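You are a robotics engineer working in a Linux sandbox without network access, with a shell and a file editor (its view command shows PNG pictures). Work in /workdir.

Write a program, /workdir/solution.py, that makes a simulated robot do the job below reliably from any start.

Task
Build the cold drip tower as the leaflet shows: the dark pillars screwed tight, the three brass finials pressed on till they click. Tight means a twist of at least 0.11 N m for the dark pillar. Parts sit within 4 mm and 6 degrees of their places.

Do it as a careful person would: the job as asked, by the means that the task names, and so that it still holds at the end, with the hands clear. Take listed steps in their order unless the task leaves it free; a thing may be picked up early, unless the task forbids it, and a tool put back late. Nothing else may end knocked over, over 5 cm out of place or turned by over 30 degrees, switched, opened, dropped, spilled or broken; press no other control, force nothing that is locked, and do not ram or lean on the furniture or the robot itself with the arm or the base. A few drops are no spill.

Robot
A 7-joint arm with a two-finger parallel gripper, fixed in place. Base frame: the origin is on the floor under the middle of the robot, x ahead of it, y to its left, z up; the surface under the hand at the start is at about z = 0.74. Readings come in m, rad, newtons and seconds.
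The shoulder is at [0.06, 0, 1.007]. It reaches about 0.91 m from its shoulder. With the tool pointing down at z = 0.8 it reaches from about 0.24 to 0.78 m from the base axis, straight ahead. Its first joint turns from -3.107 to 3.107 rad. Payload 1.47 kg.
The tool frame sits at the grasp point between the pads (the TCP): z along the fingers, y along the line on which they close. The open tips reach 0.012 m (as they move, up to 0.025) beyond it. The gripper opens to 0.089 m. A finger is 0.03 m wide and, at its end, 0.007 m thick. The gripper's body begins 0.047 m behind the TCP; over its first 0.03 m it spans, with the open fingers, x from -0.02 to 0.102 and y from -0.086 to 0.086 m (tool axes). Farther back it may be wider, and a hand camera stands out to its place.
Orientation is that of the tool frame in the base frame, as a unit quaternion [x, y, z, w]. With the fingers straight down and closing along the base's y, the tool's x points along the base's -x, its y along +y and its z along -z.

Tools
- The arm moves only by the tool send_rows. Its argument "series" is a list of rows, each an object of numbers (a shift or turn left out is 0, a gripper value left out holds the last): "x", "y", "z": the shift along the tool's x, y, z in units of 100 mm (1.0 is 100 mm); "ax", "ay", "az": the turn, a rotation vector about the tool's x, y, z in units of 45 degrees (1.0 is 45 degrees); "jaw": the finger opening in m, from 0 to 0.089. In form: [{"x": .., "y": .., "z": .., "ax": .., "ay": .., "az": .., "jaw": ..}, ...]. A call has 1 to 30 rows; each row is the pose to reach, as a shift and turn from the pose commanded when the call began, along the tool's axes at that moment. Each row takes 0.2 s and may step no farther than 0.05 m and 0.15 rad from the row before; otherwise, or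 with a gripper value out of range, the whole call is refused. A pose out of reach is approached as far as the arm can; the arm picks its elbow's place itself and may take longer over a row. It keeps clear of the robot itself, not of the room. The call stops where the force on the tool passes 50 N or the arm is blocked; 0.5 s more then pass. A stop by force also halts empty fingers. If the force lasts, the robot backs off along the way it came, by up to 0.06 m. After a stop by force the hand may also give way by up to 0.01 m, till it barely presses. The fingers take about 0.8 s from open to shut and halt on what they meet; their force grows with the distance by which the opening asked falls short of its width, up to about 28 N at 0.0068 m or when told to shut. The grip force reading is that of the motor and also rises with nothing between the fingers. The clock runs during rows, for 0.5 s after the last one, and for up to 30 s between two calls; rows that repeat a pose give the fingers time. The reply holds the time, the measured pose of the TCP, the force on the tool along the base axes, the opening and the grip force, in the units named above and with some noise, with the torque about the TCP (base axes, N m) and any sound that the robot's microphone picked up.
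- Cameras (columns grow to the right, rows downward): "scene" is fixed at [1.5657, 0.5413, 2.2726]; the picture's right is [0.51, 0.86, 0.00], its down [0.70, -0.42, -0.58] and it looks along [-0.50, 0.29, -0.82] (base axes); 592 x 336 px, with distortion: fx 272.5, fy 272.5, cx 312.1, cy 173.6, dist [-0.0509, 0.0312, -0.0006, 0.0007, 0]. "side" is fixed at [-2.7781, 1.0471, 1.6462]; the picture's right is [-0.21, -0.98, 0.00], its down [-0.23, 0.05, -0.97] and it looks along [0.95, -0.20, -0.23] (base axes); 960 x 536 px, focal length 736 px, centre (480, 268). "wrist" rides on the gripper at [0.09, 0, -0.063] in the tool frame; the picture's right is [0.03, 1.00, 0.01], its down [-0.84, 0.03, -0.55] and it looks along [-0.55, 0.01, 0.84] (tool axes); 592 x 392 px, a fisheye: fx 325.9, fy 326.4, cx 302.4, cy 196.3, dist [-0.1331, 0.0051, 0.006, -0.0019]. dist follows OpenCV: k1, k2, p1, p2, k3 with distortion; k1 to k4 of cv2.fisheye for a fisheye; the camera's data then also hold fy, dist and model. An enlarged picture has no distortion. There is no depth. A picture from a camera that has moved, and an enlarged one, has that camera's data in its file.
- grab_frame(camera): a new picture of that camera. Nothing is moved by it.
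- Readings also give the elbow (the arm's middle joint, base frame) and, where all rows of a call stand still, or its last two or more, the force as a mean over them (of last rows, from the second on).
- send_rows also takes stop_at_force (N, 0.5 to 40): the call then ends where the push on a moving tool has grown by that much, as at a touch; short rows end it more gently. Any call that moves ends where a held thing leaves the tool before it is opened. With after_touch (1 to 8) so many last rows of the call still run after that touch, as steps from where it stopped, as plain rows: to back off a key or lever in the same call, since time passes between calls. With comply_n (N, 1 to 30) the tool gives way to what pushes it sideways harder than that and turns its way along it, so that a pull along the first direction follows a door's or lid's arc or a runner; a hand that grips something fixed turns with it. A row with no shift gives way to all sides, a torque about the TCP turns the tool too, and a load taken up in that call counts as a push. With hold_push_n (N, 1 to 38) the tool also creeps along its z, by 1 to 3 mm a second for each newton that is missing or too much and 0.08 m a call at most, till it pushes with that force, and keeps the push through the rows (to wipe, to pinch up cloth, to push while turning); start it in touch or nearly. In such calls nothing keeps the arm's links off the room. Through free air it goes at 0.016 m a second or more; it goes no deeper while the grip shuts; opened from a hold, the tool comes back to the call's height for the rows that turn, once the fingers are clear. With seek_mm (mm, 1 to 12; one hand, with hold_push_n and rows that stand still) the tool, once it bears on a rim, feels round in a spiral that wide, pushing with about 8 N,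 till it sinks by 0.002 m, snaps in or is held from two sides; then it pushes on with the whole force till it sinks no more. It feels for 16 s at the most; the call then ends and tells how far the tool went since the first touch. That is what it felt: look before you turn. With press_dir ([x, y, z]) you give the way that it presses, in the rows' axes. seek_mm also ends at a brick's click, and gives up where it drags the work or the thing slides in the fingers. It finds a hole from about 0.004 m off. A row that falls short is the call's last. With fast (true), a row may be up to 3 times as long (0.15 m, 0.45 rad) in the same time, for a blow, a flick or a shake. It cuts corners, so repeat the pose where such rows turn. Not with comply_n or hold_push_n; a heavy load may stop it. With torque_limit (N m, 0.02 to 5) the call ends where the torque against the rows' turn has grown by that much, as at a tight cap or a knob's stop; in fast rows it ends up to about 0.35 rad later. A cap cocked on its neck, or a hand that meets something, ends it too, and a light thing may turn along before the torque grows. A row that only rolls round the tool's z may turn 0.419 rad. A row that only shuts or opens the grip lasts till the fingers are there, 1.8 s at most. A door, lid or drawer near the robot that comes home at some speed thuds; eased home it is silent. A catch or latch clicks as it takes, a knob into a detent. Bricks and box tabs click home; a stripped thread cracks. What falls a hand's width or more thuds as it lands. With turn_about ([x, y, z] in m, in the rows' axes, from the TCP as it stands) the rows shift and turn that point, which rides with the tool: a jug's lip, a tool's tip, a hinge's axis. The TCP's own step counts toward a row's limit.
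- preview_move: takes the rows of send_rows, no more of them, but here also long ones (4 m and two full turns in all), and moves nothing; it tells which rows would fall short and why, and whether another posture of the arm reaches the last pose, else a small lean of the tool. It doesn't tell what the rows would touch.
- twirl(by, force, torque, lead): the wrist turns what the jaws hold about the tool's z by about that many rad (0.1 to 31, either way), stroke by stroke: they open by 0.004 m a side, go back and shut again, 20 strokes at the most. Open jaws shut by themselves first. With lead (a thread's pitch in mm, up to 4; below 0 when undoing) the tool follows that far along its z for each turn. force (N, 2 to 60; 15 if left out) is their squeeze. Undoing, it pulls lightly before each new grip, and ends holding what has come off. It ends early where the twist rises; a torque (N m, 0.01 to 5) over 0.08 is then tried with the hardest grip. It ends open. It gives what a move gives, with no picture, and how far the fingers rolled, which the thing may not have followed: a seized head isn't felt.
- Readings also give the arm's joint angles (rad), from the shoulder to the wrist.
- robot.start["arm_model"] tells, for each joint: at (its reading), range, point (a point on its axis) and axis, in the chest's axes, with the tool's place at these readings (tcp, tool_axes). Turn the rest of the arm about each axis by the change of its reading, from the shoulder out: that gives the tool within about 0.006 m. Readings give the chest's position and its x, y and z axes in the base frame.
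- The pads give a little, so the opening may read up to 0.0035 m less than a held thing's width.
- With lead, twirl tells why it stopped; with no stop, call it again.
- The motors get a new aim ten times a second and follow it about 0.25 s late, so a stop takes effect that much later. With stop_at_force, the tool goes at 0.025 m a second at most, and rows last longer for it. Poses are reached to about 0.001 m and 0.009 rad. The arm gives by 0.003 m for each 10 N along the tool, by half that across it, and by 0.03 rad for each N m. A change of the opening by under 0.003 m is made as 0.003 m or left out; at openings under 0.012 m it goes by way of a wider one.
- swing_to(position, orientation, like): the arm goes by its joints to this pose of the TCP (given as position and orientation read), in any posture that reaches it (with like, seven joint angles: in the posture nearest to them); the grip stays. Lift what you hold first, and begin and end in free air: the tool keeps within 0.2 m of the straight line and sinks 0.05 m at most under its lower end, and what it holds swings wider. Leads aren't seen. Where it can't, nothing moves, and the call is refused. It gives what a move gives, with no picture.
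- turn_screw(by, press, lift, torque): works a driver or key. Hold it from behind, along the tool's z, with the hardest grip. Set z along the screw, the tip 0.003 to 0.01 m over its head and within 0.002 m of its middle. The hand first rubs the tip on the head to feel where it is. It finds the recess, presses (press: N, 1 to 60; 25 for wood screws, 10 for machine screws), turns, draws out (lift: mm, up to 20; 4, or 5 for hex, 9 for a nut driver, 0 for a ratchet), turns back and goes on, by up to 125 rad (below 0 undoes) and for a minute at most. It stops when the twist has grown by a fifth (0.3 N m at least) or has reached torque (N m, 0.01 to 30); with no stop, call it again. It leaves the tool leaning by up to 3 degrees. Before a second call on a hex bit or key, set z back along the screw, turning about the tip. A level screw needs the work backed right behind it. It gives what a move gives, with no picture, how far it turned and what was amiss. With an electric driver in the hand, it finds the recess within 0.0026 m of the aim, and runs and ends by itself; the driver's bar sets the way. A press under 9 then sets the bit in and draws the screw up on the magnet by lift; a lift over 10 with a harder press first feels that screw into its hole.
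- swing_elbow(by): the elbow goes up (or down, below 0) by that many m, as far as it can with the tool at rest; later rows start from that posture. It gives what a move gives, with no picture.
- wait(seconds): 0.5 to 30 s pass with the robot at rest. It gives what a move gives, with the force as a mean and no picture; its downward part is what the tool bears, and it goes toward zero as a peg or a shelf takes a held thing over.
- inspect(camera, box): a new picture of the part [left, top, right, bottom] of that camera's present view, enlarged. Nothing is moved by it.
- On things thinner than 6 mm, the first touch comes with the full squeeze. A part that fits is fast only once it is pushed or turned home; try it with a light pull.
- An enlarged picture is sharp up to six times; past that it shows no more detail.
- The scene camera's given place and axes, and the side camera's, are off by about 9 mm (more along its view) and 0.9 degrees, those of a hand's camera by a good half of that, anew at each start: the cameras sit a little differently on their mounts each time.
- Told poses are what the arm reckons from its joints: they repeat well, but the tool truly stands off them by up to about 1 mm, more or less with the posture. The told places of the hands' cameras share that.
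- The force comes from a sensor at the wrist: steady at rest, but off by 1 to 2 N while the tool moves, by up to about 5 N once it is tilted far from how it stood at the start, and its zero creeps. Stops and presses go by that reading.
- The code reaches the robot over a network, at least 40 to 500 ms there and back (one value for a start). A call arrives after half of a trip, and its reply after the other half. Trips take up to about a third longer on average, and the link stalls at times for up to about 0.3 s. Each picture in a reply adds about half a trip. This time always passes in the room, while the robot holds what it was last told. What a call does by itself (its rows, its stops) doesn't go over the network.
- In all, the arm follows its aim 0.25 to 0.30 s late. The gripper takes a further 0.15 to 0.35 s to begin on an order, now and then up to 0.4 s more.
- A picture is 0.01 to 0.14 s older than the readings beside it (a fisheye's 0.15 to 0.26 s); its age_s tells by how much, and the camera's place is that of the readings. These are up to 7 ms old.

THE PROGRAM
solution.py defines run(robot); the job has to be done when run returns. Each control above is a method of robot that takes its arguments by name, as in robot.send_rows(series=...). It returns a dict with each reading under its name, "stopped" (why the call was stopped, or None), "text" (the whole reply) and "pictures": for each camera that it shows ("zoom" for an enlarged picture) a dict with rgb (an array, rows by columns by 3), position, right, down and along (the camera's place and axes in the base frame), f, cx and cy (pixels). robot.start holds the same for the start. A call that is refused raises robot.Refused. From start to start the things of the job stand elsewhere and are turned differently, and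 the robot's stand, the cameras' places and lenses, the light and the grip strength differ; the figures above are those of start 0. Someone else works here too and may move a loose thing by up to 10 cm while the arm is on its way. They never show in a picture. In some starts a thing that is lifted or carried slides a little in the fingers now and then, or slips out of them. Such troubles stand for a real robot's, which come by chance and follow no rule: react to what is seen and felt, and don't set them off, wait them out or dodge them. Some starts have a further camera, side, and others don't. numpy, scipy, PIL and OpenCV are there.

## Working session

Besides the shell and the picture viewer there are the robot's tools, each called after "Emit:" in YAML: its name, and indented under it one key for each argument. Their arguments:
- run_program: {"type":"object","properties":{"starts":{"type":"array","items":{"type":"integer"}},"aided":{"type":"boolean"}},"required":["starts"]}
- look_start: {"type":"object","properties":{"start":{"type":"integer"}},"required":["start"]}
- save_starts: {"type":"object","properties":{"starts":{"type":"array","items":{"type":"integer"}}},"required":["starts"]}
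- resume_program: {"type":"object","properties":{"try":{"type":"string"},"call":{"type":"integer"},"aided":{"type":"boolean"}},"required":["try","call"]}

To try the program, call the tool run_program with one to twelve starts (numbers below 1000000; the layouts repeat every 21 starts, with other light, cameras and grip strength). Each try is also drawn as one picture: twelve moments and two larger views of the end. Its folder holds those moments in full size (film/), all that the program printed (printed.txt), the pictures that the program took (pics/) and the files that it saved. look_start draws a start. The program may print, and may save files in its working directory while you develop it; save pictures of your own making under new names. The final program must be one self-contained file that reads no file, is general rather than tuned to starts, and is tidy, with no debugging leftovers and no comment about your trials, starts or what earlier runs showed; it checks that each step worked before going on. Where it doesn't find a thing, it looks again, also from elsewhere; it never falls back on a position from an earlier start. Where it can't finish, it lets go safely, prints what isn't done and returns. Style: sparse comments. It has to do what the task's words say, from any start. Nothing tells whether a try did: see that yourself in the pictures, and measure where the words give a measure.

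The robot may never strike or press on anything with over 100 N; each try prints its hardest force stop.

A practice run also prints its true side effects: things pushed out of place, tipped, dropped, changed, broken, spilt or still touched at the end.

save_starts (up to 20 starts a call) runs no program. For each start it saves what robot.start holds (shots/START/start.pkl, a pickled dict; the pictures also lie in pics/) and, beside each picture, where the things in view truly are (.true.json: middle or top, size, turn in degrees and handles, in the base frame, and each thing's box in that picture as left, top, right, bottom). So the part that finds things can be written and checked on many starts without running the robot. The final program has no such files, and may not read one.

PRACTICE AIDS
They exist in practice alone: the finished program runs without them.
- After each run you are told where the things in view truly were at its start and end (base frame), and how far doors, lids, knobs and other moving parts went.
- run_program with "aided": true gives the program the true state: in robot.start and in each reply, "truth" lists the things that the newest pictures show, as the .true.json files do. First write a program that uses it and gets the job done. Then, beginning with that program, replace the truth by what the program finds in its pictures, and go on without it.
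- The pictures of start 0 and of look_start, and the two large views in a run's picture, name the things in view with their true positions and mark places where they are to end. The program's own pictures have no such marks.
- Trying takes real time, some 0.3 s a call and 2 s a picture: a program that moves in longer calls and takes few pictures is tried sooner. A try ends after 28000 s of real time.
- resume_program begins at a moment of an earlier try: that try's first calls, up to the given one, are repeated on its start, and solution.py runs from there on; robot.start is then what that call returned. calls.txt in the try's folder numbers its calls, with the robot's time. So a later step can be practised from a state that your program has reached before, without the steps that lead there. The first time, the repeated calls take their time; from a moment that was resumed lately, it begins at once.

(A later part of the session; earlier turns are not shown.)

```bash
cd /workdir && cat src/30_arm.py src/40_hand.py
```

```text
# ---------------------------------------------------------------- the arm

OPEN = 0.089


class Arm:
    """Kinematics of the arm, used to try motions before they are made."""

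    def __init__(self, start):
        model, chest = start["arm_model"], np.array(start["chest position"])
        self.at = np.array(model["at"])
        self.low, self.high = np.array(model["range"]).T
        self.points = np.array(model["point"] + [model["tcp"]]) + chest
        self.axes = unit(np.array(model["axis"]))
        self.tool = Rotation.from_matrix(np.array(model["tool_axes"]).T).as_matrix()
        self.skew = np.array([np.cross(np.eye(3), axis) for axis in self.axes])
        self.shoulder = self.points[0]

    def forward(self, joints):
        """Joint points with the TCP last, joint axes, and the tool's axes."""
        change = (joints - self.at)[:, None, None]
        turns = np.eye(3) + np.sin(change) * self.skew + (1 - np.cos(change)) * self.skew @ self.skew
        frames = np.array(list(itertools.accumulate(turns, np.matmul)))
        links = np.einsum("nij,nj->ni", frames, np.diff(self.points, axis=0))
        points = np.cumsum(np.vstack([self.shoulder, links]), 0)
        return points, np.einsum("nij,nj->ni", frames, self.axes), frames[-1] @ self.tool

    def pose(self, joints):
        points, _, axes = self.forward(joints)
        return points[-1], axes

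    def azimuth(self, point):
        return bearing(point - self.shoulder)

    def reach(self, point):
        return norm((point - self.shoulder)[..., :2])

    def place(self, azimuth, reach, height):
        return at_height(self.shoulder + reach * heading(azimuth), height)

    def attitude(self, pose):
        """The tool's roll and its leans outwards and sideways, as seen from the shoulder."""
        axes = turn(-self.azimuth(pose[0]) * UP) @ pose[1]
        lean = turn_onto(-UP, axes[:, 2])
        sideways, inward, _ = turn_of(lean)
        return bearing(lean.T @ axes[:, 0]), -inward, sideways

    def solve(self, pose, seed=None):
        """The joints for the pose, with the elbow up or as in the seed; or None."""
        roll, outward, sideways = self.attitude(pose)
        upright = [self.azimuth(pose[0]), 0.2, 0, 1.7, sideways, 1.3 - 0.5 * outward, -roll]
        joints, free = np.array(upright if seed is None else seed), np.arange(7) != 2
        for _ in range(25):
            points, pivots, tool = self.forward(joints)
            error = np.r_[pose[0] - points[-1], 0.3 * turn_of(pose[1] @ tool.T)]
            if norm(error) < 0.3 * MM:
                return joints
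            jacobian = np.c_[np.cross(pivots, points[-1] - points[:7]), 0.3 * pivots][free]
            step = np.linalg.solve(jacobian @ jacobian.T + 1e-4 * np.eye(6), jacobian @ error)
            joints[free] += step / max(1, 2 * np.abs(step).max())
        return None

    def comfortable(self, joints):
        """Whether every joint has room to spare, with the elbow and the wrist not stretched."""
        return np.all((joints > self.low + 0.12) & (joints < self.high - 0.12)) and joints[3] > 0.65 and joints[5] > 0.15

    def swing(self, start, end, step):
        """Postures from start to end, between which the hand moves by about this step."""
        shares = np.linspace(0, 1, 9)
        poses = [self.pose(start + share * (end - start)) for share in shares]
        pace = max(max(norm(a[0] - b[0]), 0.2 * norm(turn_of(a[1].T @ b[1]))) for a, b in zip(poses, poses[1:]))
        return np.linspace(start, end, int(pace / shares[1] / step) + 2)[1:]

    def balls(self, joints):
        points = self.forward(joints)[0]
        centres = np.vstack([np.linspace(points[3], points[4], 7), np.linspace(points[5], points[6], 3)])
        return np.c_[centres, np.full(len(centres), 0.06)]


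def fingertip(opening):
    """How far the tips reach beyond the TCP at this opening."""
    return np.sqrt(0.055 ** 2 - (opening / 2 - 0.009) ** 2) - 0.030


def finger_corners(opening):
    sections = [(x, y, -back) for back, thick in ((0, 8), (42, 17)) for x in (-15.5, 15.5) for y in (0, thick)]
    return np.array(sections) * MM + [0, opening / 2, fingertip(opening)]


def finger_balls(opening):
    half, tip = opening / 2 / MM, fingertip(opening) / MM
    finger = [(x, half + 3.5, tip - back, 4) for x in (-12, 0, 12) for back in (4, 12)]
    finger += [(x, half + size, tip - back, size) for x in (-9, 9) for back, size in ((22, 6), (33, 8))]
    finger += [(0, half + 14, tip - 47, 15), (0, half + 25, tip - 62, 16), (0, half / 2 + 35, tip / 2 - 76, 18)]
    return np.array(finger) * MM


def hand_balls(opening):
    """The gripper with its camera as balls (x, y, z, radius) in the tool frame."""
    body = np.array([(0, 0, -67, 20), (0, 22, -105, 40), (0, -22, -105, 40), (0, 0, -145, 44), (0, 0, -195, 46),
                     (0, 0, -247, 50), (95, 0, -75, 30), (68, 0, -110, 14), (45, 0, -135, 14)]) * MM
    finger = finger_balls(min(opening, OPEN))
    return np.vstack([finger, finger * [1, -1, 1, 1], body])


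# ---------------------------------------------------------------- moving

MARGIN = 15 * MM
SLIDE = 25 * MM                # room under a carried part, should it slide in the fingers
CRUISE = 0.11                  # the height over the table that longer ways keep to


class Room:
    """All that the hand has to keep clear of."""

    def __init__(self):
        self.table = 0.74
        self.fixtures = []
        self.loose = []
        self.tower = []

    @property
    def plate(self):
        """The topmost of the base and the shelves in the tower."""
        return [part for part in self.tower if part.kind.holes][-1]

    def move_tower(self, plate):
        before = self.plate.foot, self.plate.axes
        for part in self.tower:
            part.update(part.seen_from(before).carried((plate.foot, plate.axes)))

    def cylinders(self, without=None):
        parts = [part.cylinders() for part in self.loose + self.tower if part is not without]
        return np.vstack([post(np.zeros(3), self.table, 2)] + self.fixtures + parts)


class Hand:
    def __init__(self, robot, room):
        self.robot, self.room, self.arm = robot, room, Arm(robot.start)
        self.held = None           # the part in the fingers, in the tool frame
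        self.clamp = 0.0           # the opening at which they closed on it
        self.sounds = ""
        self.note(robot.start)

    def note(self, reading):
        self.reading = reading
        self.pose = np.array(reading["position"]), Rotation.from_quat(reading["orientation"]).as_matrix()
        self.aim = self.pose
        self.opening = reading["grip_width"]
        self.joints = np.array(reading["joint angles"])
        self.sounds += " ".join(line for line in reading["text"].splitlines() if line.startswith("heard"))
        if self.held and self.opening < self.clamp - 5 * MM:
            raise Trouble(f"the {self.held.kind.name} slipped from the fingers")

    @property
    def snapped(self):
        return "snap" in self.sounds or "click" in self.sounds

    def rows(self, poses):
        (origin, axes), spin, rows = self.aim, np.zeros(3), []
        for place, tool in poses:
            short = turn_of(axes.T @ tool)
            spin = min((short, short - 2 * np.pi * unit(short + 1e-12)), key=lambda option: norm(option - spin))
            step = np.r_[(place - origin) @ axes / 0.1, spin / (np.pi / 4)]
            rows.append(dict(zip(("x", "y", "z", "ax", "ay", "az"), step.tolist())))
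        return rows

    def follow(self, poses, jaw=None, **options):
        """Goes through the poses, a row each; tells whether it got to the end."""
        for first in range(0, len(poses), 30):
            batch = poses[first:first + 30]
            rows = self.rows(batch)
            if jaw is not None:
                rows[0]["jaw"] = float(np.clip(jaw, 0, OPEN))
            self.note(self.robot.send_rows(series=rows, **options))
            if self.reading["stopped"] or "hold_push_n" in options:
                return False
            self.aim = batch[-1]
        return True

    def line(self, goal, step=0.03, **options):
        return self.follow(between(self.aim, goal, step) + [goal], **options)

    def feel(self, shift, force=4, step=4 * MM):
        """Shifts gently; tells whether it touched something on the way."""
        start, way = self.aim, unit(shift)
        touched = not self.line(shifted(start, shift), step, stop_at_force=force)
        if touched:
            self.aim = shifted(start, (self.pose[0] - start[0]) @ way * way)
        return touched

    def settle(self, goal, point=np.zeros(3)):
        """Goes to the goal and trims the pose until this point of the tool frame is in place."""
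        if not self.line(goal, 5 * MM, stop_at_force=5):
            raise Trouble("the hand met something in its way")
        for gain in (0.8, 0.6, 0.5):
            error = goal[0] + goal[1] @ point - self.pose[0] - self.pose[1] @ point
            skew = turn_of(goal[1] @ self.pose[1].T)
            if norm(error[:2]) < 0.5 * MM and abs(error[2]) < 1.2 * MM and norm(skew) < 0.008:
                break
            axes = turn(gain * skew * (norm(skew) > 0.005)) @ self.aim[1]
            self.line((self.aim[0] + gain * error + (self.aim[1] - axes) @ point, axes))

    def grip(self, opening):
        self.follow([self.aim] * 2, jaw=opening)

    def balls(self, opening=None):
        """The hand and what it holds, with the fingers both as they are and at this opening."""
        balls = [hand_balls(width) for width in (self.opening, opening) if width is not None]
        return np.vstack(balls + [self.held.balls()] if self.held else balls)

    def posture(self, pose, cylinders, seed=None):
        joints = self.arm.solve(pose, seed)
        fine = joints is not None and self.arm.comfortable(joints) and clearance(self.arm.balls(joints), cylinders) > MARGIN
        return joints if fine else None

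    def fits(self, pose, opening=None):
        cylinders = self.room.cylinders()
        return clearance(carried(self.balls(opening), pose), cylinders) > MARGIN and self.posture(pose, cylinders) is not None

    def approaches(self, pose, balls, cylinders, least=0.0):
        """Postures in free air from which the hand comes straight down to this pose."""
        tightest = min(clearance(carried(balls, pose), cylinders) - MM, 3 * MM)
        joints = None
        for rise in np.r_[np.arange(0, least, 0.02), least + np.arange(0, 0.4, 0.02)]:
            raised = shifted(pose, rise * UP)
            gap = clearance(carried(balls, raised), cylinders)
            joints = self.posture(raised, cylinders, joints)
            if joints is None or gap < tightest:
                return
            if gap > MARGIN and rise >= least:
                yield joints

    def free(self, joints, balls, cylinders):
        pose = self.arm.pose(joints)
        return clearance(np.vstack([carried(balls, pose), self.arm.balls(joints)]), cylinders) > 0.9 * MARGIN

    def route(self, goal, balls, floor):
        """Postures of the shortest clear way of this form: straight up, by the joints above the floor, straight down."""
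        arm, cylinders, vias = self.arm, self.room.cylinders(), []
        ends = list(self.approaches(goal, balls, cylinders))[::2]
        starts = [arm.solve(shifted(self.aim, rise * UP), self.joints) for rise in np.arange(0, 0.4, 0.03)]
        for pose, (reach, height) in itertools.product((self.aim, goal), ((0.6, 0.35), (0.3, 0.35), (0.48, 0.48), (0.38, 0.56))):
            azimuth = arm.azimuth(pose[0])
            for axes in pose[1], tool_axes(azimuth + np.clip(arm.attitude(pose)[0], -2.5, 2.5)):
                vias.append(self.posture((arm.place(azimuth, reach, self.room.table + height), axes), cylinders))
        cylinders[0, 6] += floor
        cylinders[:, 2] += SLIDE if self.held else 0
        starts, ends, vias = ([joints for joints in postures if joints is not None and self.free(joints, balls, cylinders)]
                              for postures in (starts, ends, vias))
        nodes, reached = ends + vias + starts, set()
        places = [arm.pose(joints)[0] for joints in nodes]
        queue = [(norm(places[k] - self.aim[0]), [k]) for k in range(len(ends + vias), len(nodes))]
        while queue:
            cost, way = heapq.heappop(queue)
            here = way[-1]
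            swing = arm.swing(nodes[way[-2]], nodes[here], 0.02) if len(way) > 1 and here not in reached else []
            if here in reached or not all(self.free(joints, balls, cylinders) for joints in swing):
                continue
            if here < len(ends):
                return [nodes[k] for k in way]
            reached.add(here)
            for k in range(len(ends + vias)):
                length = norm(places[k] - places[here]) + 0.1 * np.abs(nodes[k] - nodes[here]).max() + 0.05
                heapq.heappush(queue, (cost + length + (k < len(ends)) * norm(places[k] - goal[0]), way + [k]))
        return None

    def lowest(self, place, axes, balls, cylinders):
        """The lowest pose over this place at which the hand can carry a part."""
        pose = at_height(place, self.room.table + 0.7), axes
        while (gap := clearance(carried(balls, pose), cylinders)) > MARGIN:
            pose = shifted(pose, -max(gap - MARGIN, 5 * MM) * UP)
        return shifted(pose, (SLIDE + MARGIN - gap) * UP)

    def low_way(self, goal, roll, step=0.02):
        """The cost and poses of a way that keeps the held part close over the table, where a fall does least harm."""
        arm, cylinders, balls, (origin, axes) = self.arm, self.room.cylinders(), self.balls(), self.aim
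        chord = at_height(goal[0] - origin, 0)
        count, aside = int(norm(chord) / step) + 1, step * unit(np.cross(chord, UP))
        cells = list(itertools.product(range(-3, count + 1), range(-2, 8)))
        places = origin + cells @ np.array([chord / count, aside * np.sign(aside @ (origin - arm.shoulder))])
        angles = arm.azimuth(places) - arm.azimuth(origin) + roll * np.clip(1.3 * np.array(cells)[:, 0] / count, 0, 1)
        poses = [self.lowest(place, turn(angle * UP) @ axes, balls, cylinders) for place, angle in zip(places, angles)]
        rises = np.array([9 if self.posture(pose, cylinders) is None else max(pose[0][2] - origin[2], -0.02) for pose in poses])
        lengths = cdist(places, places)
        risks = (lengths + np.abs(rises - rises[:, None])) * (np.maximum(rises, rises[:, None]) + 0.05)
        costs, onward = dijkstra(risks * (lengths < 1.5 * step), indices=cells.index((count, 0)), return_predecessors=True)
        way = [cells.index((0, 0))]
        while onward[way[-1]] >= 0:
            way.append(onward[way[-1]])
        rises = ndimage.grey_closing(ndimage.maximum_filter1d(rises[way], 3), 5)
        rises = rises[:np.flatnonzero(rises < rises[len(way) // 3:].min() + 0.03)[-1] + 1]
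        poses = [(places[k] + rise * UP, poses[k][1]) for k, rise in zip(way, rises)]
        return (costs[way[0]], poses) if all(self.posture(pose, cylinders) is not None for pose in poses) else (np.inf, [])

    def swing(self, end):
        """Goes by the joints, in stretches short enough to stay near the straight line."""
        stages = np.linspace(self.joints, end, int(np.abs(end - self.joints)[:6].max()) + 2)
        for before, joints in zip(stages, stages[1:]):
            position, axes = self.arm.pose(joints)
            try:
                self.note(self.robot.swing_to(position=position.tolist(), like=joints.tolist(),
                                              orientation=Rotation.from_matrix(axes).as_quat().tolist()))
            except self.robot.Refused:
                self.follow([self.arm.pose(posture) for posture in self.arm.swing(before, joints, 0.025)])
            if self.reading["stopped"]:
                return False
            self.aim = position, axes
        return True

    def travel(self, goal, opening=None):
        """Goes to the goal through free air, gently with a part; the fingers take their opening once they are clear."""
        arm, balls, step = self.arm, self.balls(opening), 0.025 if self.held else 0.04
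        distance = norm((goal[0] - self.aim[0])[:2])
        if self.held and distance > 0.15:
            rolls = arm.attitude(goal)[0] - arm.attitude(self.aim)[0], 0
            low = min((self.low_way(goal, roll) for roll in rolls), key=lambda way: way[0])[1]
            if low and self.follow([pose for leg in zip([self.aim] + low, low + low[-1:]) for pose in between(*leg, 0.03)]):
                distance = 0
        way = distance > 0.05 and self.route(goal, balls, CRUISE) or self.route(goal, balls, 0)
        if not way:
            raise Trouble("there is no clear way for the hand")
        up, down = between(self.aim, arm.pose(way[0]), step), between(arm.pose(way[-1]), goal, step)
        if self.held:
            legs = [[arm.pose(joints) for joints in arm.swing(start, end, step)] for start, end in zip(way, way[1:])]
            arrived = self.follow([pose for leg in [up, *legs, down] for pose in leg + leg[-1:]])
        else:
            arrived = self.is_at(up[-1]) or self.follow(up)
            if opening is not None and abs(self.opening - opening) > 3 * MM:
                self.grip(opening)
            arrived = arrived and all(map(self.swing, way[1:])) and (self.is_at(goal) or self.follow(down))
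        if not arrived or not self.is_at(goal):
            raise Trouble(f"the hand was held up: {self.reading['stopped'] or 'the arm falls short'}")

    def is_at(self, pose):
        return norm(self.pose[0] - pose[0]) < 5 * MM and norm(turn_of(pose[1].T @ self.pose[1])) < 0.03
```

```bash
cd /workdir && cat src/50_eye.py
```

```text
# ---------------------------------------------------------------- finding things

class Eye:
    def __init__(self, hand):
        self.hand, self.robot, self.room, self.arm = hand, hand.robot, hand.room, hand.arm
        self.mount = np.zeros(6)
        self.neutral = 0.0         # the warmth of the table's colour
        self.rejected = []
        picture, (origin, axes) = self.robot.start["pictures"]["wrist"], hand.pose
        on_tool = {name: np.array(picture[name]) @ axes for name in ("right", "down", "along")}
        self.lens = View({**picture, **on_tool, "position": (picture["position"] - origin) @ axes}, self.mount)

    def view(self, picture):
        view, finger = View(picture, self.mount), finger_balls(self.hand.opening)
        for side in (-1, 1):
            view.hide(self.hand.pose[0] + (finger_corners(self.hand.opening) * [1, side, 1]) @ self.hand.pose[1].T)
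            for ball in carried(finger[-3:] * [1, side, 1, 1], self.hand.pose):
                view.hide(ball[:3] + ball[3] * spokes(12, unit(view.origin - ball[:3])))
        return view

    def frame(self):
        return self.view(self.robot.grab_frame(camera="wrist")["pictures"]["wrist"])

    def zoom(self, parts, margin=0.02):
        balls = np.vstack([part.seen_from(self.hand.pose).balls() for part in parts])
        balls = balls[self.lens.facing(balls[:, :3])]
        if not len(balls):
            return self.frame()
        pixels = self.lens.project(balls[:, :3])
        spread = ((balls[:, 3] + margin) / self.lens.pixel_size(balls[:, :3]))[:, None]
        rows, columns = self.lens.clear.shape
        limits = np.array([[0.15 * columns, 0], [0.85 * columns, rows]])
        low, high = np.clip([(pixels - spread).min(0), (pixels + spread).max(0)], *limits)
        middle = np.clip((low + high) / 2, limits[0] + 60, limits[1] - 60)
        box = np.r_[np.minimum(low, middle - 60), np.maximum(high, middle + 60)]
        return self.view(self.robot.inspect(camera="wrist", box=box.tolist())["pictures"]["zoom"])

    def viewpoint(self, point, distance, roll=0.0, lean=0.0, aside=0.0):
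        axes = tool_axes(self.arm.azimuth(point) + roll, lean)
        return point - axes @ (self.lens.origin + self.lens.axes @ unit(np.array([aside, -0.2, 1])) * distance), axes

    def go(self, pose):
        """Tries to bring the open hand to this viewpoint."""
        if not self.hand.fits(pose, OPEN):
            return False
        self.hand.travel(pose, OPEN)
        return True

    def sweep(self, azimuths, radius, height):
        """Frames of the table at this distance from the shoulder, taken from above."""
        pitch = angle_between(self.lens.axes[:, 2], UP) + 0.05 + np.arctan2(min(radius - 0.52, 0), height)
        if abs(self.arm.azimuth(self.hand.pose[0]) - azimuths[-1]) < abs(azimuths[-1] - azimuths[0]) / 2:
            azimuths = azimuths[::-1]
        views = []
        for azimuth in azimuths:
            axes = tool_axes(azimuth, pitch)
            camera = self.arm.place(azimuth, max(radius, 0.52), self.room.table + height)
            if self.go((camera - axes @ self.lens.origin, axes)):
                views.append(self.frame())
        return views

    def survey(self):
        """Finds the base, sets the camera right by it, and takes stock of the kit."""
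        room = self.room
        room.fixtures, room.loose = [post(room.table * UP, 0.3, 2)], []
        for azimuths in (np.arange(-70, 111, 20), np.arange(-160, 161, 16)):
            views = self.sweep(np.radians(azimuths), 0.52, 0.48)
            base = self.find_base(views)
            if base:
                break
        else:
            raise Trouble("the base is not to be seen")
        room.fixtures = [post(room.table * UP, 0.19, 2)] + leaflet_cylinders(stereo_points(views), room.table)
        sights = self.sight_inserts(base, [(0.42, 0, 0.4, 0), (0.36, 0, 0.2, 0.35), (0.36, 0, 0.2, -0.35),
                                           (0.35, 1.5, 0.5, 0), (0.36, 2.1, 0, 0), (0.35, -1.5, 0.5, 0)])
        base = self.calibrate(base, sights)
        views += self.sweep(self.arm.azimuth(base.foot) + np.radians(np.arange(-45, 66, 22)), 0.6, 0.45)
        self.take_stock(views)
        points = stereo_points(views)
        room.fixtures = leaflet_cylinders(points, room.table)
        room.fixtures += self.clutter(points)
        sights += self.sight_inserts(base, [(0.24, -2.1, 0, 0), (0.22, -1, 0.2, 0), (0.21, 0, 0, 0),
                                            (0.22, 1, 0.2, 0), (0.24, 2.1, 0, 0)])
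        self.calibrate(base, sights)

    def find_base(self, views):
        self.neutral = np.percentile([view.warmth[150:300, 200:400] for view in views], 25)
        shifts = disc(0.8, 5 * MM)
        guesses = [Part(BASE, size * MM, at_height(self.arm.shoulder, self.room.table)) for size in (0.91, 0.97, 1.03, 1.09)]
        found = search(guesses, views, shifts[norm(shifts) > 0.25], 8 * MM, self.neutral)
        return found[0] if found and found[0].score > 0.4 else None

    def sight_inserts(self, base, viewpoints):
        """Views of the base, each with the arm's joints and the pixels of the three inserts."""
        sights = []
        for viewpoint in viewpoints:
            if not self.go(self.viewpoint(base.top, *viewpoint)):
                continue
            views = [self.zoom([base], 0.012)]
            guesses = [Part(BASE, base.size * scale, base.foot) for scale in np.arange(0.92, 1.09, 0.02)]
            seen = search(guesses, views, disc(0.026, 2 * MM), 3 * MM)[0]
            seen = refine(seen, views, [5 * MM, 5 * MM, 0.01, 0.01, 0.01, 0], 3 * MM)
            seen = refine(spin_to_holes(seen, views), views, [3 * MM, 3 * MM, 5 * MM, 0.01, 0.01, 0.03])
            if seen.score > 0.6:
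                inserts = [refine(Part(INSERT, seen.size, place, seen.axes), views, [MM, MM, 0, 0, 0, 0], MM).foot
                           for place in seen.pillar_places(28)]
                sights.append((views[0], self.hand.joints, views[0].project(np.array(inserts)), seen))
        return sights

    def calibrate(self, base, sights):
        """Solves for the camera's mount, the base's place and the kit's scale, allowing for joint errors."""
        if len(sights) < 3:
            raise Trouble("the base is not seen well enough")

        def misses(state):
            inserts, errors = state[6:9] + state[9] * heading(state[10] + THIRDS), []
            for view, joints, pixels, _ in sights:
                view.remount(state[:6])
                (told, _, told_axes), (true, _, true_axes) = self.arm.forward(joints), self.arm.forward(joints + state[11:])
                skew = true_axes @ told_axes.T
                view.origin, view.axes = true[-1] + skew @ (view.origin - told[-1]), skew @ view.axes
                error = min((np.roll(pixels, k, 0) - view.project(inserts) for k in range(3)), key=np.linalg.norm)
                errors.append(error * view.pixel_size(state[6:9]))
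            return np.r_[np.ravel(errors) / (0.15 * MM), state[:6] / 0.008, state[11:] / 0.0012]

        spin = bearing(sights[0][3].axes[:, 0])
        state = np.r_[self.mount, base.at(28), PITCH_RADIUS * base.size, spin, np.zeros(7)]
        state = least_squares(misses, state, x_scale=0.01).x
        if np.std(misses(state)) > 4:
            raise Trouble("the views of the base do not agree")
        size = state[9] / PITCH_RADIUS
        base = Part(BASE, size, state[6:9] - 28 * size * UP, turn(state[10] * UP))
        for part in self.room.loose:
            part.size, part.foot = size, part.foot + (base.foot[2] - self.room.table) * UP
        self.mount, self.room.table, self.room.tower = state[:6], base.foot[2], [base]
        self.lens.remount(self.mount)
        return base

    def clutter(self, points):
        """Posts for whatever stands on the table besides the parts."""
        room, known = self.room, self.room.cylinders()
        points = np.array([point for point in points
                           if point[2] < room.table + 0.3 and clearance(np.r_[point, 0], known) > 0.035])
        posts = [post(at_height(point, room.table), point[2] - room.table + 0.01, 0.015)
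                 for point in points if (norm(points - point) < 0.025).sum() > 3]
        for part in room.loose:
            if part.kind in (DARK, PALE, CUP) and not part.lying:
                posts.append(post(at_height(part.foot, room.table), 20 * part.size, 0.045))
            if part.kind is CUP and not part.lying:
                posts.append(post(at_height(part.foot, room.table), 57 * part.size, 27 * part.size))
        return posts

    def resting_ways(self, kind, height, lying):
        """The part as it may rest this high over the table, with its middle over the origin."""
        size, table = self.room.tower[0].size, self.room.table
        if not lying:
            return [Part(kind, size, (table + height * size) * UP)]
        count, tilt = (16, 1.5) if kind is FINIAL else (48, np.pi / 2)
        middle = (table + (height + kind.radius - 0.4) * size) * UP
        turns = [turn(angle * UP) @ turn(tilt * EY) for angle in np.arange(count) * 2 * np.pi / count]
        return [Part(kind, size, middle - kind.height / 2 * size * axes[:, 2], axes) for axes in turns]

    def places(self, middle, radius):
        places = at_height(middle, 0) + disc(radius, 3 * MM)
        reach = norm((places - self.arm.shoulder)[:, :2])
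        aside = wrap(self.arm.azimuth(places) - self.arm.azimuth(self.room.tower[0].foot))
        return places[(reach > 0.2) & (reach < 0.92) & (np.abs(aside) < 1.45)]

    def take_stock(self, views):
        for view in views:
            view.remount(self.mount)
        places = self.places(self.room.tower[0].foot, 0.72)
        for kind in KIT:
            guesses = self.resting_ways(kind, kind.rest, kind is FINIAL)
            self.room.loose += self.candidates(guesses, views, places, kind.count + 4)[:kind.count]

    def seek(self, kind, views, places):
        """Looks for one more part of this kind, which may have fallen over; tells whether it is seen."""
        found = []
        for way in dict.fromkeys([(kind.rest, kind is FINIAL), (0, True), (0, False), (10, True), (20, True), (28, True)]):
            if not found or found[0].score < 0.58:
                found += self.candidates(self.resting_ways(kind, *way), views, places, 4)
                found.sort(key=lambda part: -part.score)
        self.room.loose[:0] = found[:1]
        return bool(found)

    def seek_near(self, part):
        azimuth, radius = self.arm.azimuth(part.middle), norm((part.middle - self.arm.shoulder)[:2])
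        views = self.sweep(azimuth + np.linspace(-0.2, 0.2, 5) / radius, np.clip(radius, 0.42, 0.66), 0.42)
        return self.seek(part.kind, views, self.places(part.middle, 0.18))

    def find(self, kind):
        """A loose part of this kind; the whole table is searched anew when none is known."""
        room, base = self.room, self.room.tower[0]
        azimuths = self.arm.azimuth(base.foot) + np.radians(np.arange(-64, 81, 16))
        searches = (self.seek(kind, self.sweep(azimuths, radius, height), self.places(base.foot, 0.8))
                    for radius, height in ((0.55, 0.48), (0.42, 0.58), (0.66, 0.42)))
        if not any(part.kind is kind for part in room.loose) and not any(searches):
            raise Trouble(f"no {kind.name} is to be seen")
        return next(part for part in room.loose if part.kind is kind)

    def candidates(self, guesses, views, places, count):
        """The likeliest parts at these places that are none of the known ones, the best first."""
        kind, found = guesses[0].kind, []
        places = places[self.unoccupied(guesses[0], places)]
        if kind is FINIAL:
            views = [view.silhouettes(at_height(view.origin, self.room.table), self.neutral) for view in views]
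        views = [view.without(self.room.tower[1:]) for view in views]
        for part in search(guesses, views, places, 4 * MM, self.neutral, count):
            nearest = sorted(views, key=lambda view: norm(view.origin - part.middle))[:4]
            part = refine(part, nearest, self.slack(part), 3 * MM)
            tint = tint_scores(part[None], views, self.neutral)[0]
            part.score = edge_scores(part[None], views, 2 * MM)[0] * min(1, tint / 0.7)
            if kind in (DARK, PALE) and not part.lying and (shade(part, nearest) < -0.3) != (kind is DARK):
                part.score *= 0.7
            part.score *= 0.6 ** sum(other.kind is kind and norm(other.middle - part.middle) < 0.015 for other in self.rejected)
            found.append(part)
        return sorted((part for part in found if part.score > 0.3), key=lambda part: -part.score)

    def unoccupied(self, part, shifts, itself=None):
        """For each shift, whether the part would be clear of the known parts there."""
        free = np.ones(len(shifts), bool)
        for other in self.room.loose + self.room.tower:
            if other is not itself:
                near = np.flatnonzero(norm(part.middle + shifts - other.middle) < 0.2)
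                balls = np.c_[part.middle + shifts[near], np.full(len(near), 0.65 * part.radius)]
                free[near] &= gaps(balls, other.cylinders()) > 0
        return free

    @staticmethod
    def slack(part):
        """How far a loose part may be off its resting way."""
        if part.kind is SHELF or part.lying and part.kind is not FINIAL:
            return [5 * MM, 5 * MM, 5 * MM, 0.1, 0.1, 0.03 + 0.1 * part.lying]
        return [4 * MM, 4 * MM, 0.1 * MM, 0.002, 0.002, 0.2 * part.lying]

    def confirm(self, part):
        """Looks closely at a loose part below the hand; gives it as it is seen, or None."""
        views = [self.zoom([part], 0.025)]
        guesses = [part]
        if part.kind is FINIAL:
            views = [views[0].silhouettes(part.middle, np.percentile(views[0].warmth, 30))]
        if part.lying:
            guesses = [part.nudged(np.r_[0, 0, 0, angle * UP]) for angle in np.arange(24) * np.pi / 12]
        fits = []
        for guess in [part] + search(guesses, views, disc(0.022, MM), 1.5 * MM):
            if part.kind is SHELF:
                guess = spin_to_holes(refine(guess, views, self.slack(part), 6 * MM), views)
            fits.append(refine(guess, views, self.slack(part)))
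        seen = max(fits, key=lambda fit: fit.score)
        sure = seen.score > (0.8 if part.kind is FINIAL else 0.6)
        return seen if sure and self.unoccupied(seen, np.zeros((1, 3)), part)[0] else None

    def measure(self, part, tilt=0.0005):
        """Looks closely at a part of the tower; gives it as it is seen about its place, or None."""
        tower, held = self.room.tower, self.hand.held
        covers = [other for other in tower if other.foot[2] > part.foot[2] + 5 * MM and other.top[2] > part.top[2]]
        views = [self.zoom([part], 0.01).without(covers + ([held.carried(self.hand.pose)] if held else []))]
        slack = [3 * MM, 3 * MM, 0.05 * MM, tilt, tilt, 0.05 * bool(part.kind.holes)]
        guesses = [part] + search([part], views, disc(0.012, MM), 1.5 * MM)
        fits = [refine(guess, views, slack) for guess in guesses]
        seen = fits[1] if fits[1].score > fits[0].score + 0.1 else fits[0]
        return seen if seen.score > 0.5 else None

    def track(self):
        """Sets the whole tower right by its topmost plate."""
        seen = self.measure(self.room.plate)
        if not seen:
            raise Trouble("the tower is not where it was")
        self.room.move_tower(seen)

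    def check_tower(self):
        """Looks down at the tower, which may have been shifted or turned."""
        plate = self.room.plate
        if not any(self.go(self.viewpoint(plate.top, distance, 0, lean)) for distance in (0.3, 0.36) for lean in (0, 0.3, 0.6)):
            raise Trouble("the tower cannot be looked at")
        views = [self.frame()]
        seen = search([plate], views, disc(0.14, 2 * MM), 3 * MM)[0]
        seen = refine(seen, views, [3 * MM, 3 * MM, 0, 0, 0, 0], 3 * MM)
        pillars = [part for part in self.room.tower if part.kind in (DARK, PALE)]
        if pillars:
            angles = np.radians(np.arange(-180, 180))
            turns = turn(angles[:, None] * UP)
            fits = [edge_scores(part.placed(seen.foot + turns @ (part.foot - plate.foot)), views, 2 * MM) for part in pillars]
            seen.axes = turns[np.argmax(np.mean(fits, 0) - 0.03 * np.abs(angles))] @ plate.axes
        if seen.score > 0.45:
            self.room.move_tower(seen if pillars else spin_to_holes(seen, views))
        self.track()

    def measure_held(self):
        """Sees how the part sits in the fingers, where it may have slid or swung."""
        hand = self.hand
        part, axes = hand.held.carried(hand.pose), hand.pose[1]
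        views = [self.zoom([part], 0.012)]
        slack = [MM, 0.5 * MM, MM, 0.004, 0.02, 0.03 * (part.kind is SHELF)]
        seen = refine(part, views, slack, frame=axes)
        if seen.score < 0.75:
            pivot = part.at(part.kind.grip[1])
            swings = [turn(angle * axes[:, 1]) for angle in np.arange(-0.3, 0.31, 0.03)]
            swung = [part.placed(pivot + swing @ (part.foot - pivot), swing @ part.axes) for swing in swings]
            slides = [MM * (down * -UP + across * np.cross(UP, axes[:, 1])) for down in range(-4, 42) for across in range(-8, 9)]
            other = refine(search(swung, views, np.array(slides), 1.5 * MM)[0], views, slack, frame=axes)
            seen = other if other.score > seen.score + 0.12 else seen
        if seen.score > 0.45:
            hand.held = seen.seen_from(hand.pose)
```

```bash
cd /workdir && cat src/60_build.py
```

```text
# ---------------------------------------------------------------- building

SPINS = np.arange(36) * np.pi / 18
TIGHT = 0.15


@dataclass(eq=False)
class Seat:
    """Where a part belongs: on these parts of the tower, with its foot at this height of the first."""
    kind: Kind
    on: list
    height: float
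    hole: int = None

    def target(self):
        first = self.on[0]
        if self.hole is not None:
            return Part(self.kind, first.size, first.pillar_places(self.height)[self.hole])
        studs = np.array([part.top for part in self.on])
        middle = studs.mean(0)
        spin = np.angle(np.exp(3j * bearing(studs - middle)).sum()) / 3
        return Part(self.kind, first.size, at_height(middle, first.at(self.height)[2]), turn(spin * UP))


def pose_for(part, held, spin=0.0):
    """The pose of the tool that has the held part where this one is."""
    axes = part.axes @ turn(spin * UP) @ held.axes.T
    return part.foot - axes @ held.foot, axes


def grips(part):
    """Ways to hold the part, in the tool frame, each with its cost."""
    _, height, floor = part.kind.grip
    for lean in (0, 0.15, -0.15, 0.3, -0.3, 0.45, -0.45, 0.6):
        spare = part.at(height)[2] - part.at(floor)[2]
        if part.lying:
            spare = part.radius - 1.5 * MM
        depth = np.clip((spare - 15 * MM * abs(np.sin(lean))) / np.cos(lean), 4 * MM, 14 * MM)
        axes = tool_axes(0.0, lean + (part.tilt if part.lying else 0)).T
        point = np.array([-5 * MM * (part.kind is FINIAL), 0, fingertip(part.width) - depth])
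        for side in (-1, 1) if part.kind is SHELF else (0,):
            foot = point + side * (part.radius - part.width / 2) * EY - height * part.size * axes[:, 2]
            yield 3 * abs(lean) + 0.3 * (lean < 0), part.placed(foot, axes)


class Builder:
    def __init__(self, robot):
        self.robot, self.room = robot, Room()
        self.hand = Hand(robot, self.room)
        self.eye = Eye(self.hand)
        self.origin = None         # the held part as it lay
        self.missing = None        # a part that is no longer where it was
        self.favoured = 0.0        # the roll of the hand that is liked best
        self.vacant = []           # places on the table that parts were taken from

    def best_pose(self, part, held, spins, opening, rise):
        """The cost and pose of the tool that suit best to hold the part in its place, or None."""
        hand, others = self.hand, self.room.cylinders(without=part)
        balls, options = np.vstack([hand_balls(opening), hand_balls(held.width)]), []
        for spin in spins:
            pose = pose_for(part, held, spin)
            there = carried(balls, pose)
            if clearance(there, others) > -MM:
                room = [clearance(carried(balls, shifted(pose, lift * UP)), others[1:]) for lift in (0, 0.015)]
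                roll = hand.arm.attitude(pose)[0]
                options.append((0.15 * (roll - self.favoured) ** 2 + sum(np.exp(-np.array(room) / (6 * MM))), pose))
        for cost, pose in sorted(options, key=lambda option: option[0]):
            if next(hand.approaches(pose, np.vstack([balls, held.balls()]), others, rise), None) is not None:
                return cost, pose
        return None

    def seat_pose(self, target, held, spins=None):
        spins = spins or (THIRDS if target.kind is SHELF else SPINS)
        return self.best_pose(target, held, spins, held.width + 0.012, target.entry + 0.025)

    def plan_grip(self, part, target=None):
        """The best pose of the tool to take the part such that it can be brought to the target, or None."""
        best, spins = (np.inf, None), SPINS
        if part.lying:
            spins = np.arctan2(part.axes[2, 1], part.axes[2, 0]) + np.array([np.pi] if target else [np.pi, 0])
        for cost, held in grips(part):
            taking = cost < best[0] and self.best_pose(part, held, spins, part.width + 0.016, 0.05)
            putting = taking and (self.seat_pose(target, part.seen_from(taking[1])) if target else taking)
            if putting and cost + taking[0] + putting[0] < best[0]:
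                best = cost + taking[0] + putting[0], taking[1]
        return best[1]

    def hover(self, pose, least, opening=None):
        """Goes to the lowest free pose at least so far above this one, or else as high as the arm reaches."""
        for rise in np.r_[least + np.arange(0, 0.2, 0.01), np.arange(least, 0, -0.01)]:
            if self.hand.fits(shifted(pose, rise * UP), opening):
                return self.hand.travel(shifted(pose, rise * UP), opening)
        raise Trouble("there is no room for the hand")

    def look_down_on(self, part, pose):
        self.hover(pose, part.top[2] - pose[0][2] + (0.13 if part.kind is SHELF else 0.07), OPEN)

    def locate(self, part, target):
        """Goes over a loose part and sees just where it lies."""
        for _ in range(4):
            pose = self.plan_grip(part, target) or self.plan_grip(part)
            if pose:
                self.look_down_on(part, pose)
            seen = pose and self.eye.confirm(part)
            if not seen:
                self.room.loose.remove(part)
                self.eye.rejected.append(part)
                self.missing = part
                raise Trouble(f"no {part.kind.name} can be taken where one seemed to be")
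            moved = norm(seen.foot - part.foot)
            part.update(seen)
            if moved < 6 * MM:
                return

    def grasp(self, part, pose):
        hand, above = self.hand, UP if part.lying else part.axis
        rise = (part.top - pose[0]) @ above + fingertip(part.width) + 5 * MM + part.radius * part.lying
        self.hover(pose, max(rise, hand.aim[0][2] - pose[0][2]), part.width + 0.016)
        hand.settle(shifted(pose, rise * above))
        if hand.feel(-rise * above) and (hand.pose[0] - pose[0]) @ above > 2.5 * MM:
            raise Trouble(f"a finger met something on the way to the {part.kind.name}")
        hand.grip(0)
        if not -5 * MM < hand.opening - part.width < 2 * MM:
            hand.grip(max(part.width, hand.opening) + 0.016)
            raise Trouble(f"the fingers did not close on the {part.kind.name}")
        hand.clamp = hand.opening

    def pick(self, target):
        hand, part = self.hand, self.eye.find(target.kind)
        self.locate(part, target)
        direct = self.plan_grip(part, target)
        pose = direct or self.plan_grip(part)
        if not pose:
            raise Trouble(f"the {part.kind.name} cannot be gripped where it is")
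        self.grasp(part, pose)
        hand.held, self.origin = part.seen_from(pose), part
        self.room.loose.remove(part)
        if hand.feel(0.03 * (UP if part.lying else part.axis), 8, 5 * MM):
            hand.line(pose)
            self.release()
            self.eye.rejected.append(part)
            raise Trouble(f"what looked like the {part.kind.name} does not come up")
        if not direct:
            self.lay_anew(target)
            raise Trouble(f"the {part.kind.name} had to be laid anew")
        if part.kind.rest == 0:
            self.vacant.append(part.middle)

    def lay_anew(self, target):
        """Lays the held part down where, and turned so that, a grip brings it to the target."""
        part = self.origin
        for place, angle in itertools.product(self.vacant[:3] + [part.middle], SPINS[::4]):
            laid = part.nudged(np.r_[at_height(place - part.middle, 0), angle * UP])
            if self.seat_pose(laid, self.hand.held, [0]) and self.plan_grip(laid, target):
                part = laid
                break
        self.lay_down(part)

    def lay_down(self, part):
        if norm(self.hand.held.carried(self.hand.pose).foot - part.foot) > 0.02:
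            self.bring(part, [0])
        self.lower(part)
        self.room.loose.append(part)
        self.release()

    def bring(self, target, spins=None):
        """Carries the held part over its place and sees how it sits in the fingers by now."""
        plan = self.seat_pose(target, self.hand.held, spins)
        if not plan:
            raise Trouble(f"the place of the {target.kind.name} is out of reach")
        self.hover(plan[1], target.entry + 0.04)
        self.eye.measure_held()

    def aligned(self, target):
        """The pose next to the present one that has the held part at the target."""
        now = self.hand.held.carried(self.hand.pose)
        spin = bearing(turn_onto(now.axis, target.axis) @ now.axes[:, 0] @ target.axes)
        return pose_for(target, self.hand.held, spin - wrap(spin, THIRDS[1]) * (target.kind is SHELF))

    def lower(self, target):
        """Lowers the held part until it is felt to sit; where it lands on a rim, it is tried a little aside."""
        hand, entry, seated = self.hand, target.entry, target.kind.proud * target.size + 2 * MM
        for offset in np.vstack([np.zeros(3), 1.2 * MM * spokes(4), 2.4 * MM * spokes(7)]):
            pose = self.aligned(target)
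            hand.settle(shifted(pose, offset + (entry + 4 * MM) * UP), hand.held.foot)
            start = hand.aim
            for force in (4, 8, 14, 20):
                hand.feel((pose[0][2] - hand.pose[0][2] - (3 + 0.4 * force) * MM) * UP, force, 2 * MM)
                short = hand.pose[0][2] - pose[0][2]
                if short < seated:
                    return
                if short > entry - 2 * MM:
                    break
            hand.line(shifted(start, 0.01 * UP), 8 * MM)
            self.eye.measure_held()
        raise Trouble(f"the {target.kind.name} does not go into its place")

    def release(self):
        hand = self.hand
        hand.held = None
        hand.grip(max(hand.opening, hand.clamp + 0.012))
        hand.line(shifted(hand.aim, 0.02 * UP), 0.01)

    def put(self, seat):
        """Sets the held part into its seat and adds it to the tower; the fingers stay round it."""
        hand, eye, support = self.hand, self.eye, seat.on[0]
        self.bring(seat.target())
        if seat.kind is not SHELF:
            eye.track()
            if support.kind in (TUBE, GLOBE) and (seen := eye.measure(support)) and norm(seen.foot - support.foot) < 3 * MM:
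                support.update(seen)
        target, hand.sounds = seat.target(), ""
        self.lower(target)
        part = hand.held.carried(hand.pose)
        self.room.tower.append(target.placed(at_height(part.foot, target.foot[2]), turn_onto(part.axis, UP) @ part.axes))
        hand.held = None

    def secure(self, part):
        """Fastens the newest part of the tower as its kind needs, lets go, and checks it."""
        hand, eye = self.hand, self.eye
        if part.kind is DARK:
            self.screw(part)
        self.release()
        if part.kind is FINIAL:
            if self.press(part):
                return
        else:
            self.look_down_on(part, hand.aim)
            for roll in (None, 1.2, -1.2):
                if roll is None or any(eye.go(eye.viewpoint(part.top, 0.22, roll, lean)) for lean in (0, 0.3, 0.6)):
                    seen = eye.measure(part)
                    if seen and norm(seen.foot - part.foot) < 3.5 * MM:
                        return part.update(seen)
        raise RuntimeError(f"the {part.kind.name} is not seen in its place")

    def screw(self, pillar):
        """Screws a dark pillar in, held from straight above."""
        hand, rolled = self.hand, 0.0
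        if abs(hand.opening - pillar.width) > 4 * MM or angle_between(hand.pose[1][:, 2], -UP) > 0.025:
            self.release()
            plan = self.best_pose(pillar, next(grips(pillar))[1], SPINS, pillar.width + 0.016, 0.05)
            if not plan:
                raise Trouble("a dark pillar cannot be reached from above")
            self.grasp(pillar.placed(pillar.at(4)), shifted(plan[1], 4 * pillar.size * UP))
        for _ in range(3):
            hand.note(self.robot.twirl(by=22, force=15, torque=TIGHT, lead=1.25))
            rolled += hand.reading["fingers rolled"]
            if "torque" in str(hand.reading["stopped"]):
                return
        raise Trouble("a dark pillar does not come tight")

    def press(self, finial):
        """Presses a finial home with the side of the shut fingers until it is heard to snap."""
        hand, axes = self.hand, tool_axes(0.0, np.pi / 2).T
        under = finial.placed(np.array([-15, 0, 12]) * MM - FINIAL.height * finial.size * axes[:, 2], axes)
        plan = self.best_pose(finial, under, SPINS, 0, 0.02)
        if not plan:
            raise Trouble("a finial cannot be reached to press it")
        hand.travel(shifted(plan[1], 0.025 * UP), 0)
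        hand.grip(0)
        hand.settle(shifted(plan[1], 8 * MM * UP))
        touched = hand.feel(-14 * MM * UP, step=2 * MM)
        for force in (12, 20, 28, 38, 38):
            if touched and not hand.snapped:
                hand.follow([hand.aim] * 6, hold_push_n=force, press_dir=(-UP @ hand.aim[1]).tolist())
        hand.line(shifted(hand.aim, 0.04 * UP), 8 * MM)
        hand.aim = hand.pose
        if touched and not hand.snapped:
            raise Trouble("a finial does not click")
        return touched

    def check_studs(self, seat):
        """Measures the pillars that are to carry a shelf, looking in between two of them."""
        eye, target = self.eye, seat.target()
        roll = wrap(bearing(target.axes[:, 0]) + np.pi - self.hand.arm.azimuth(target.foot), THIRDS[1])
        if any(eye.go(eye.viewpoint(target.foot, 0.23, roll, lean)) for lean in (0, 0.2, 0.4)):
            for pillar in seat.on:
                seen = eye.measure(pillar, tilt=0.015 if pillar.kind is PALE else 0.002)
                if seen and seen.score > 0.7:
                    pillar.update(seen)

    def recover(self):
        """After a trouble: empties the hand, then looks for what is missing, or else at the tower."""
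        hand, eye = self.hand, self.eye
        if hand.held:
            hand.clamp = 0
            hand.grip(0)
            hand.clamp = hand.opening
            if hand.opening > 4 * MM:
                eye.measure_held()
                self.lay_down(self.origin)
            else:
                self.missing = hand.held.carried(hand.pose)
        self.release()
        if self.missing:
            part, self.missing = self.missing, None
            eye.seek_near(part)
        else:
            eye.check_tower()

    def install(self, seat):
        hand, tower, step = self.hand, self.room.tower, len(self.room.tower)
        for attempt, self.favoured in enumerate((0, 0, 0, 0.8, -0.8, 0, 1.6, -1.6)):
            try:
                if attempt:
                    self.recover()
                if len(tower) == step:
                    if seat.kind is SHELF:
                        self.check_studs(seat)
                    self.pick(seat.target())
                    self.put(seat)
                return self.secure(tower[-1])
            except (Trouble, self.robot.Refused) as trouble:
                reason = trouble
        raise Trouble(reason)

    def placed(self, kind):
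        return [part for part in self.room.tower if part.kind is kind]

    def next_seat(self):
        """The next step of the leaflet."""
        placed = self.placed
        steps = [(DARK, placed(BASE), 18, hole) for hole in range(3)]
        steps += [(CARAFE, placed(BASE), 28), (SHELF, placed(DARK), 118),
                  (TUBE, placed(SHELF)[:1], -2), (BASKET, placed(TUBE), 25)]
        steps += [(PALE, placed(SHELF)[:1], 10, hole) for hole in range(3)] + [(SHELF, placed(PALE), 130)]
        steps += [(FINIAL, placed(SHELF)[1:], 10, hole) for hole in range(3)]
        steps += [(CUP, placed(SHELF)[1:], -24), (GLOBE, placed(CUP), 37), (COVER, placed(GLOBE), 96)]
        return next((Seat(*step) for step in steps[len(self.room.tower) - 1:]), None)

    def build(self):
        self.eye.survey()
        while seat := self.next_seat():
            self.install(seat)


def run(robot):
    Builder(robot).build()
```

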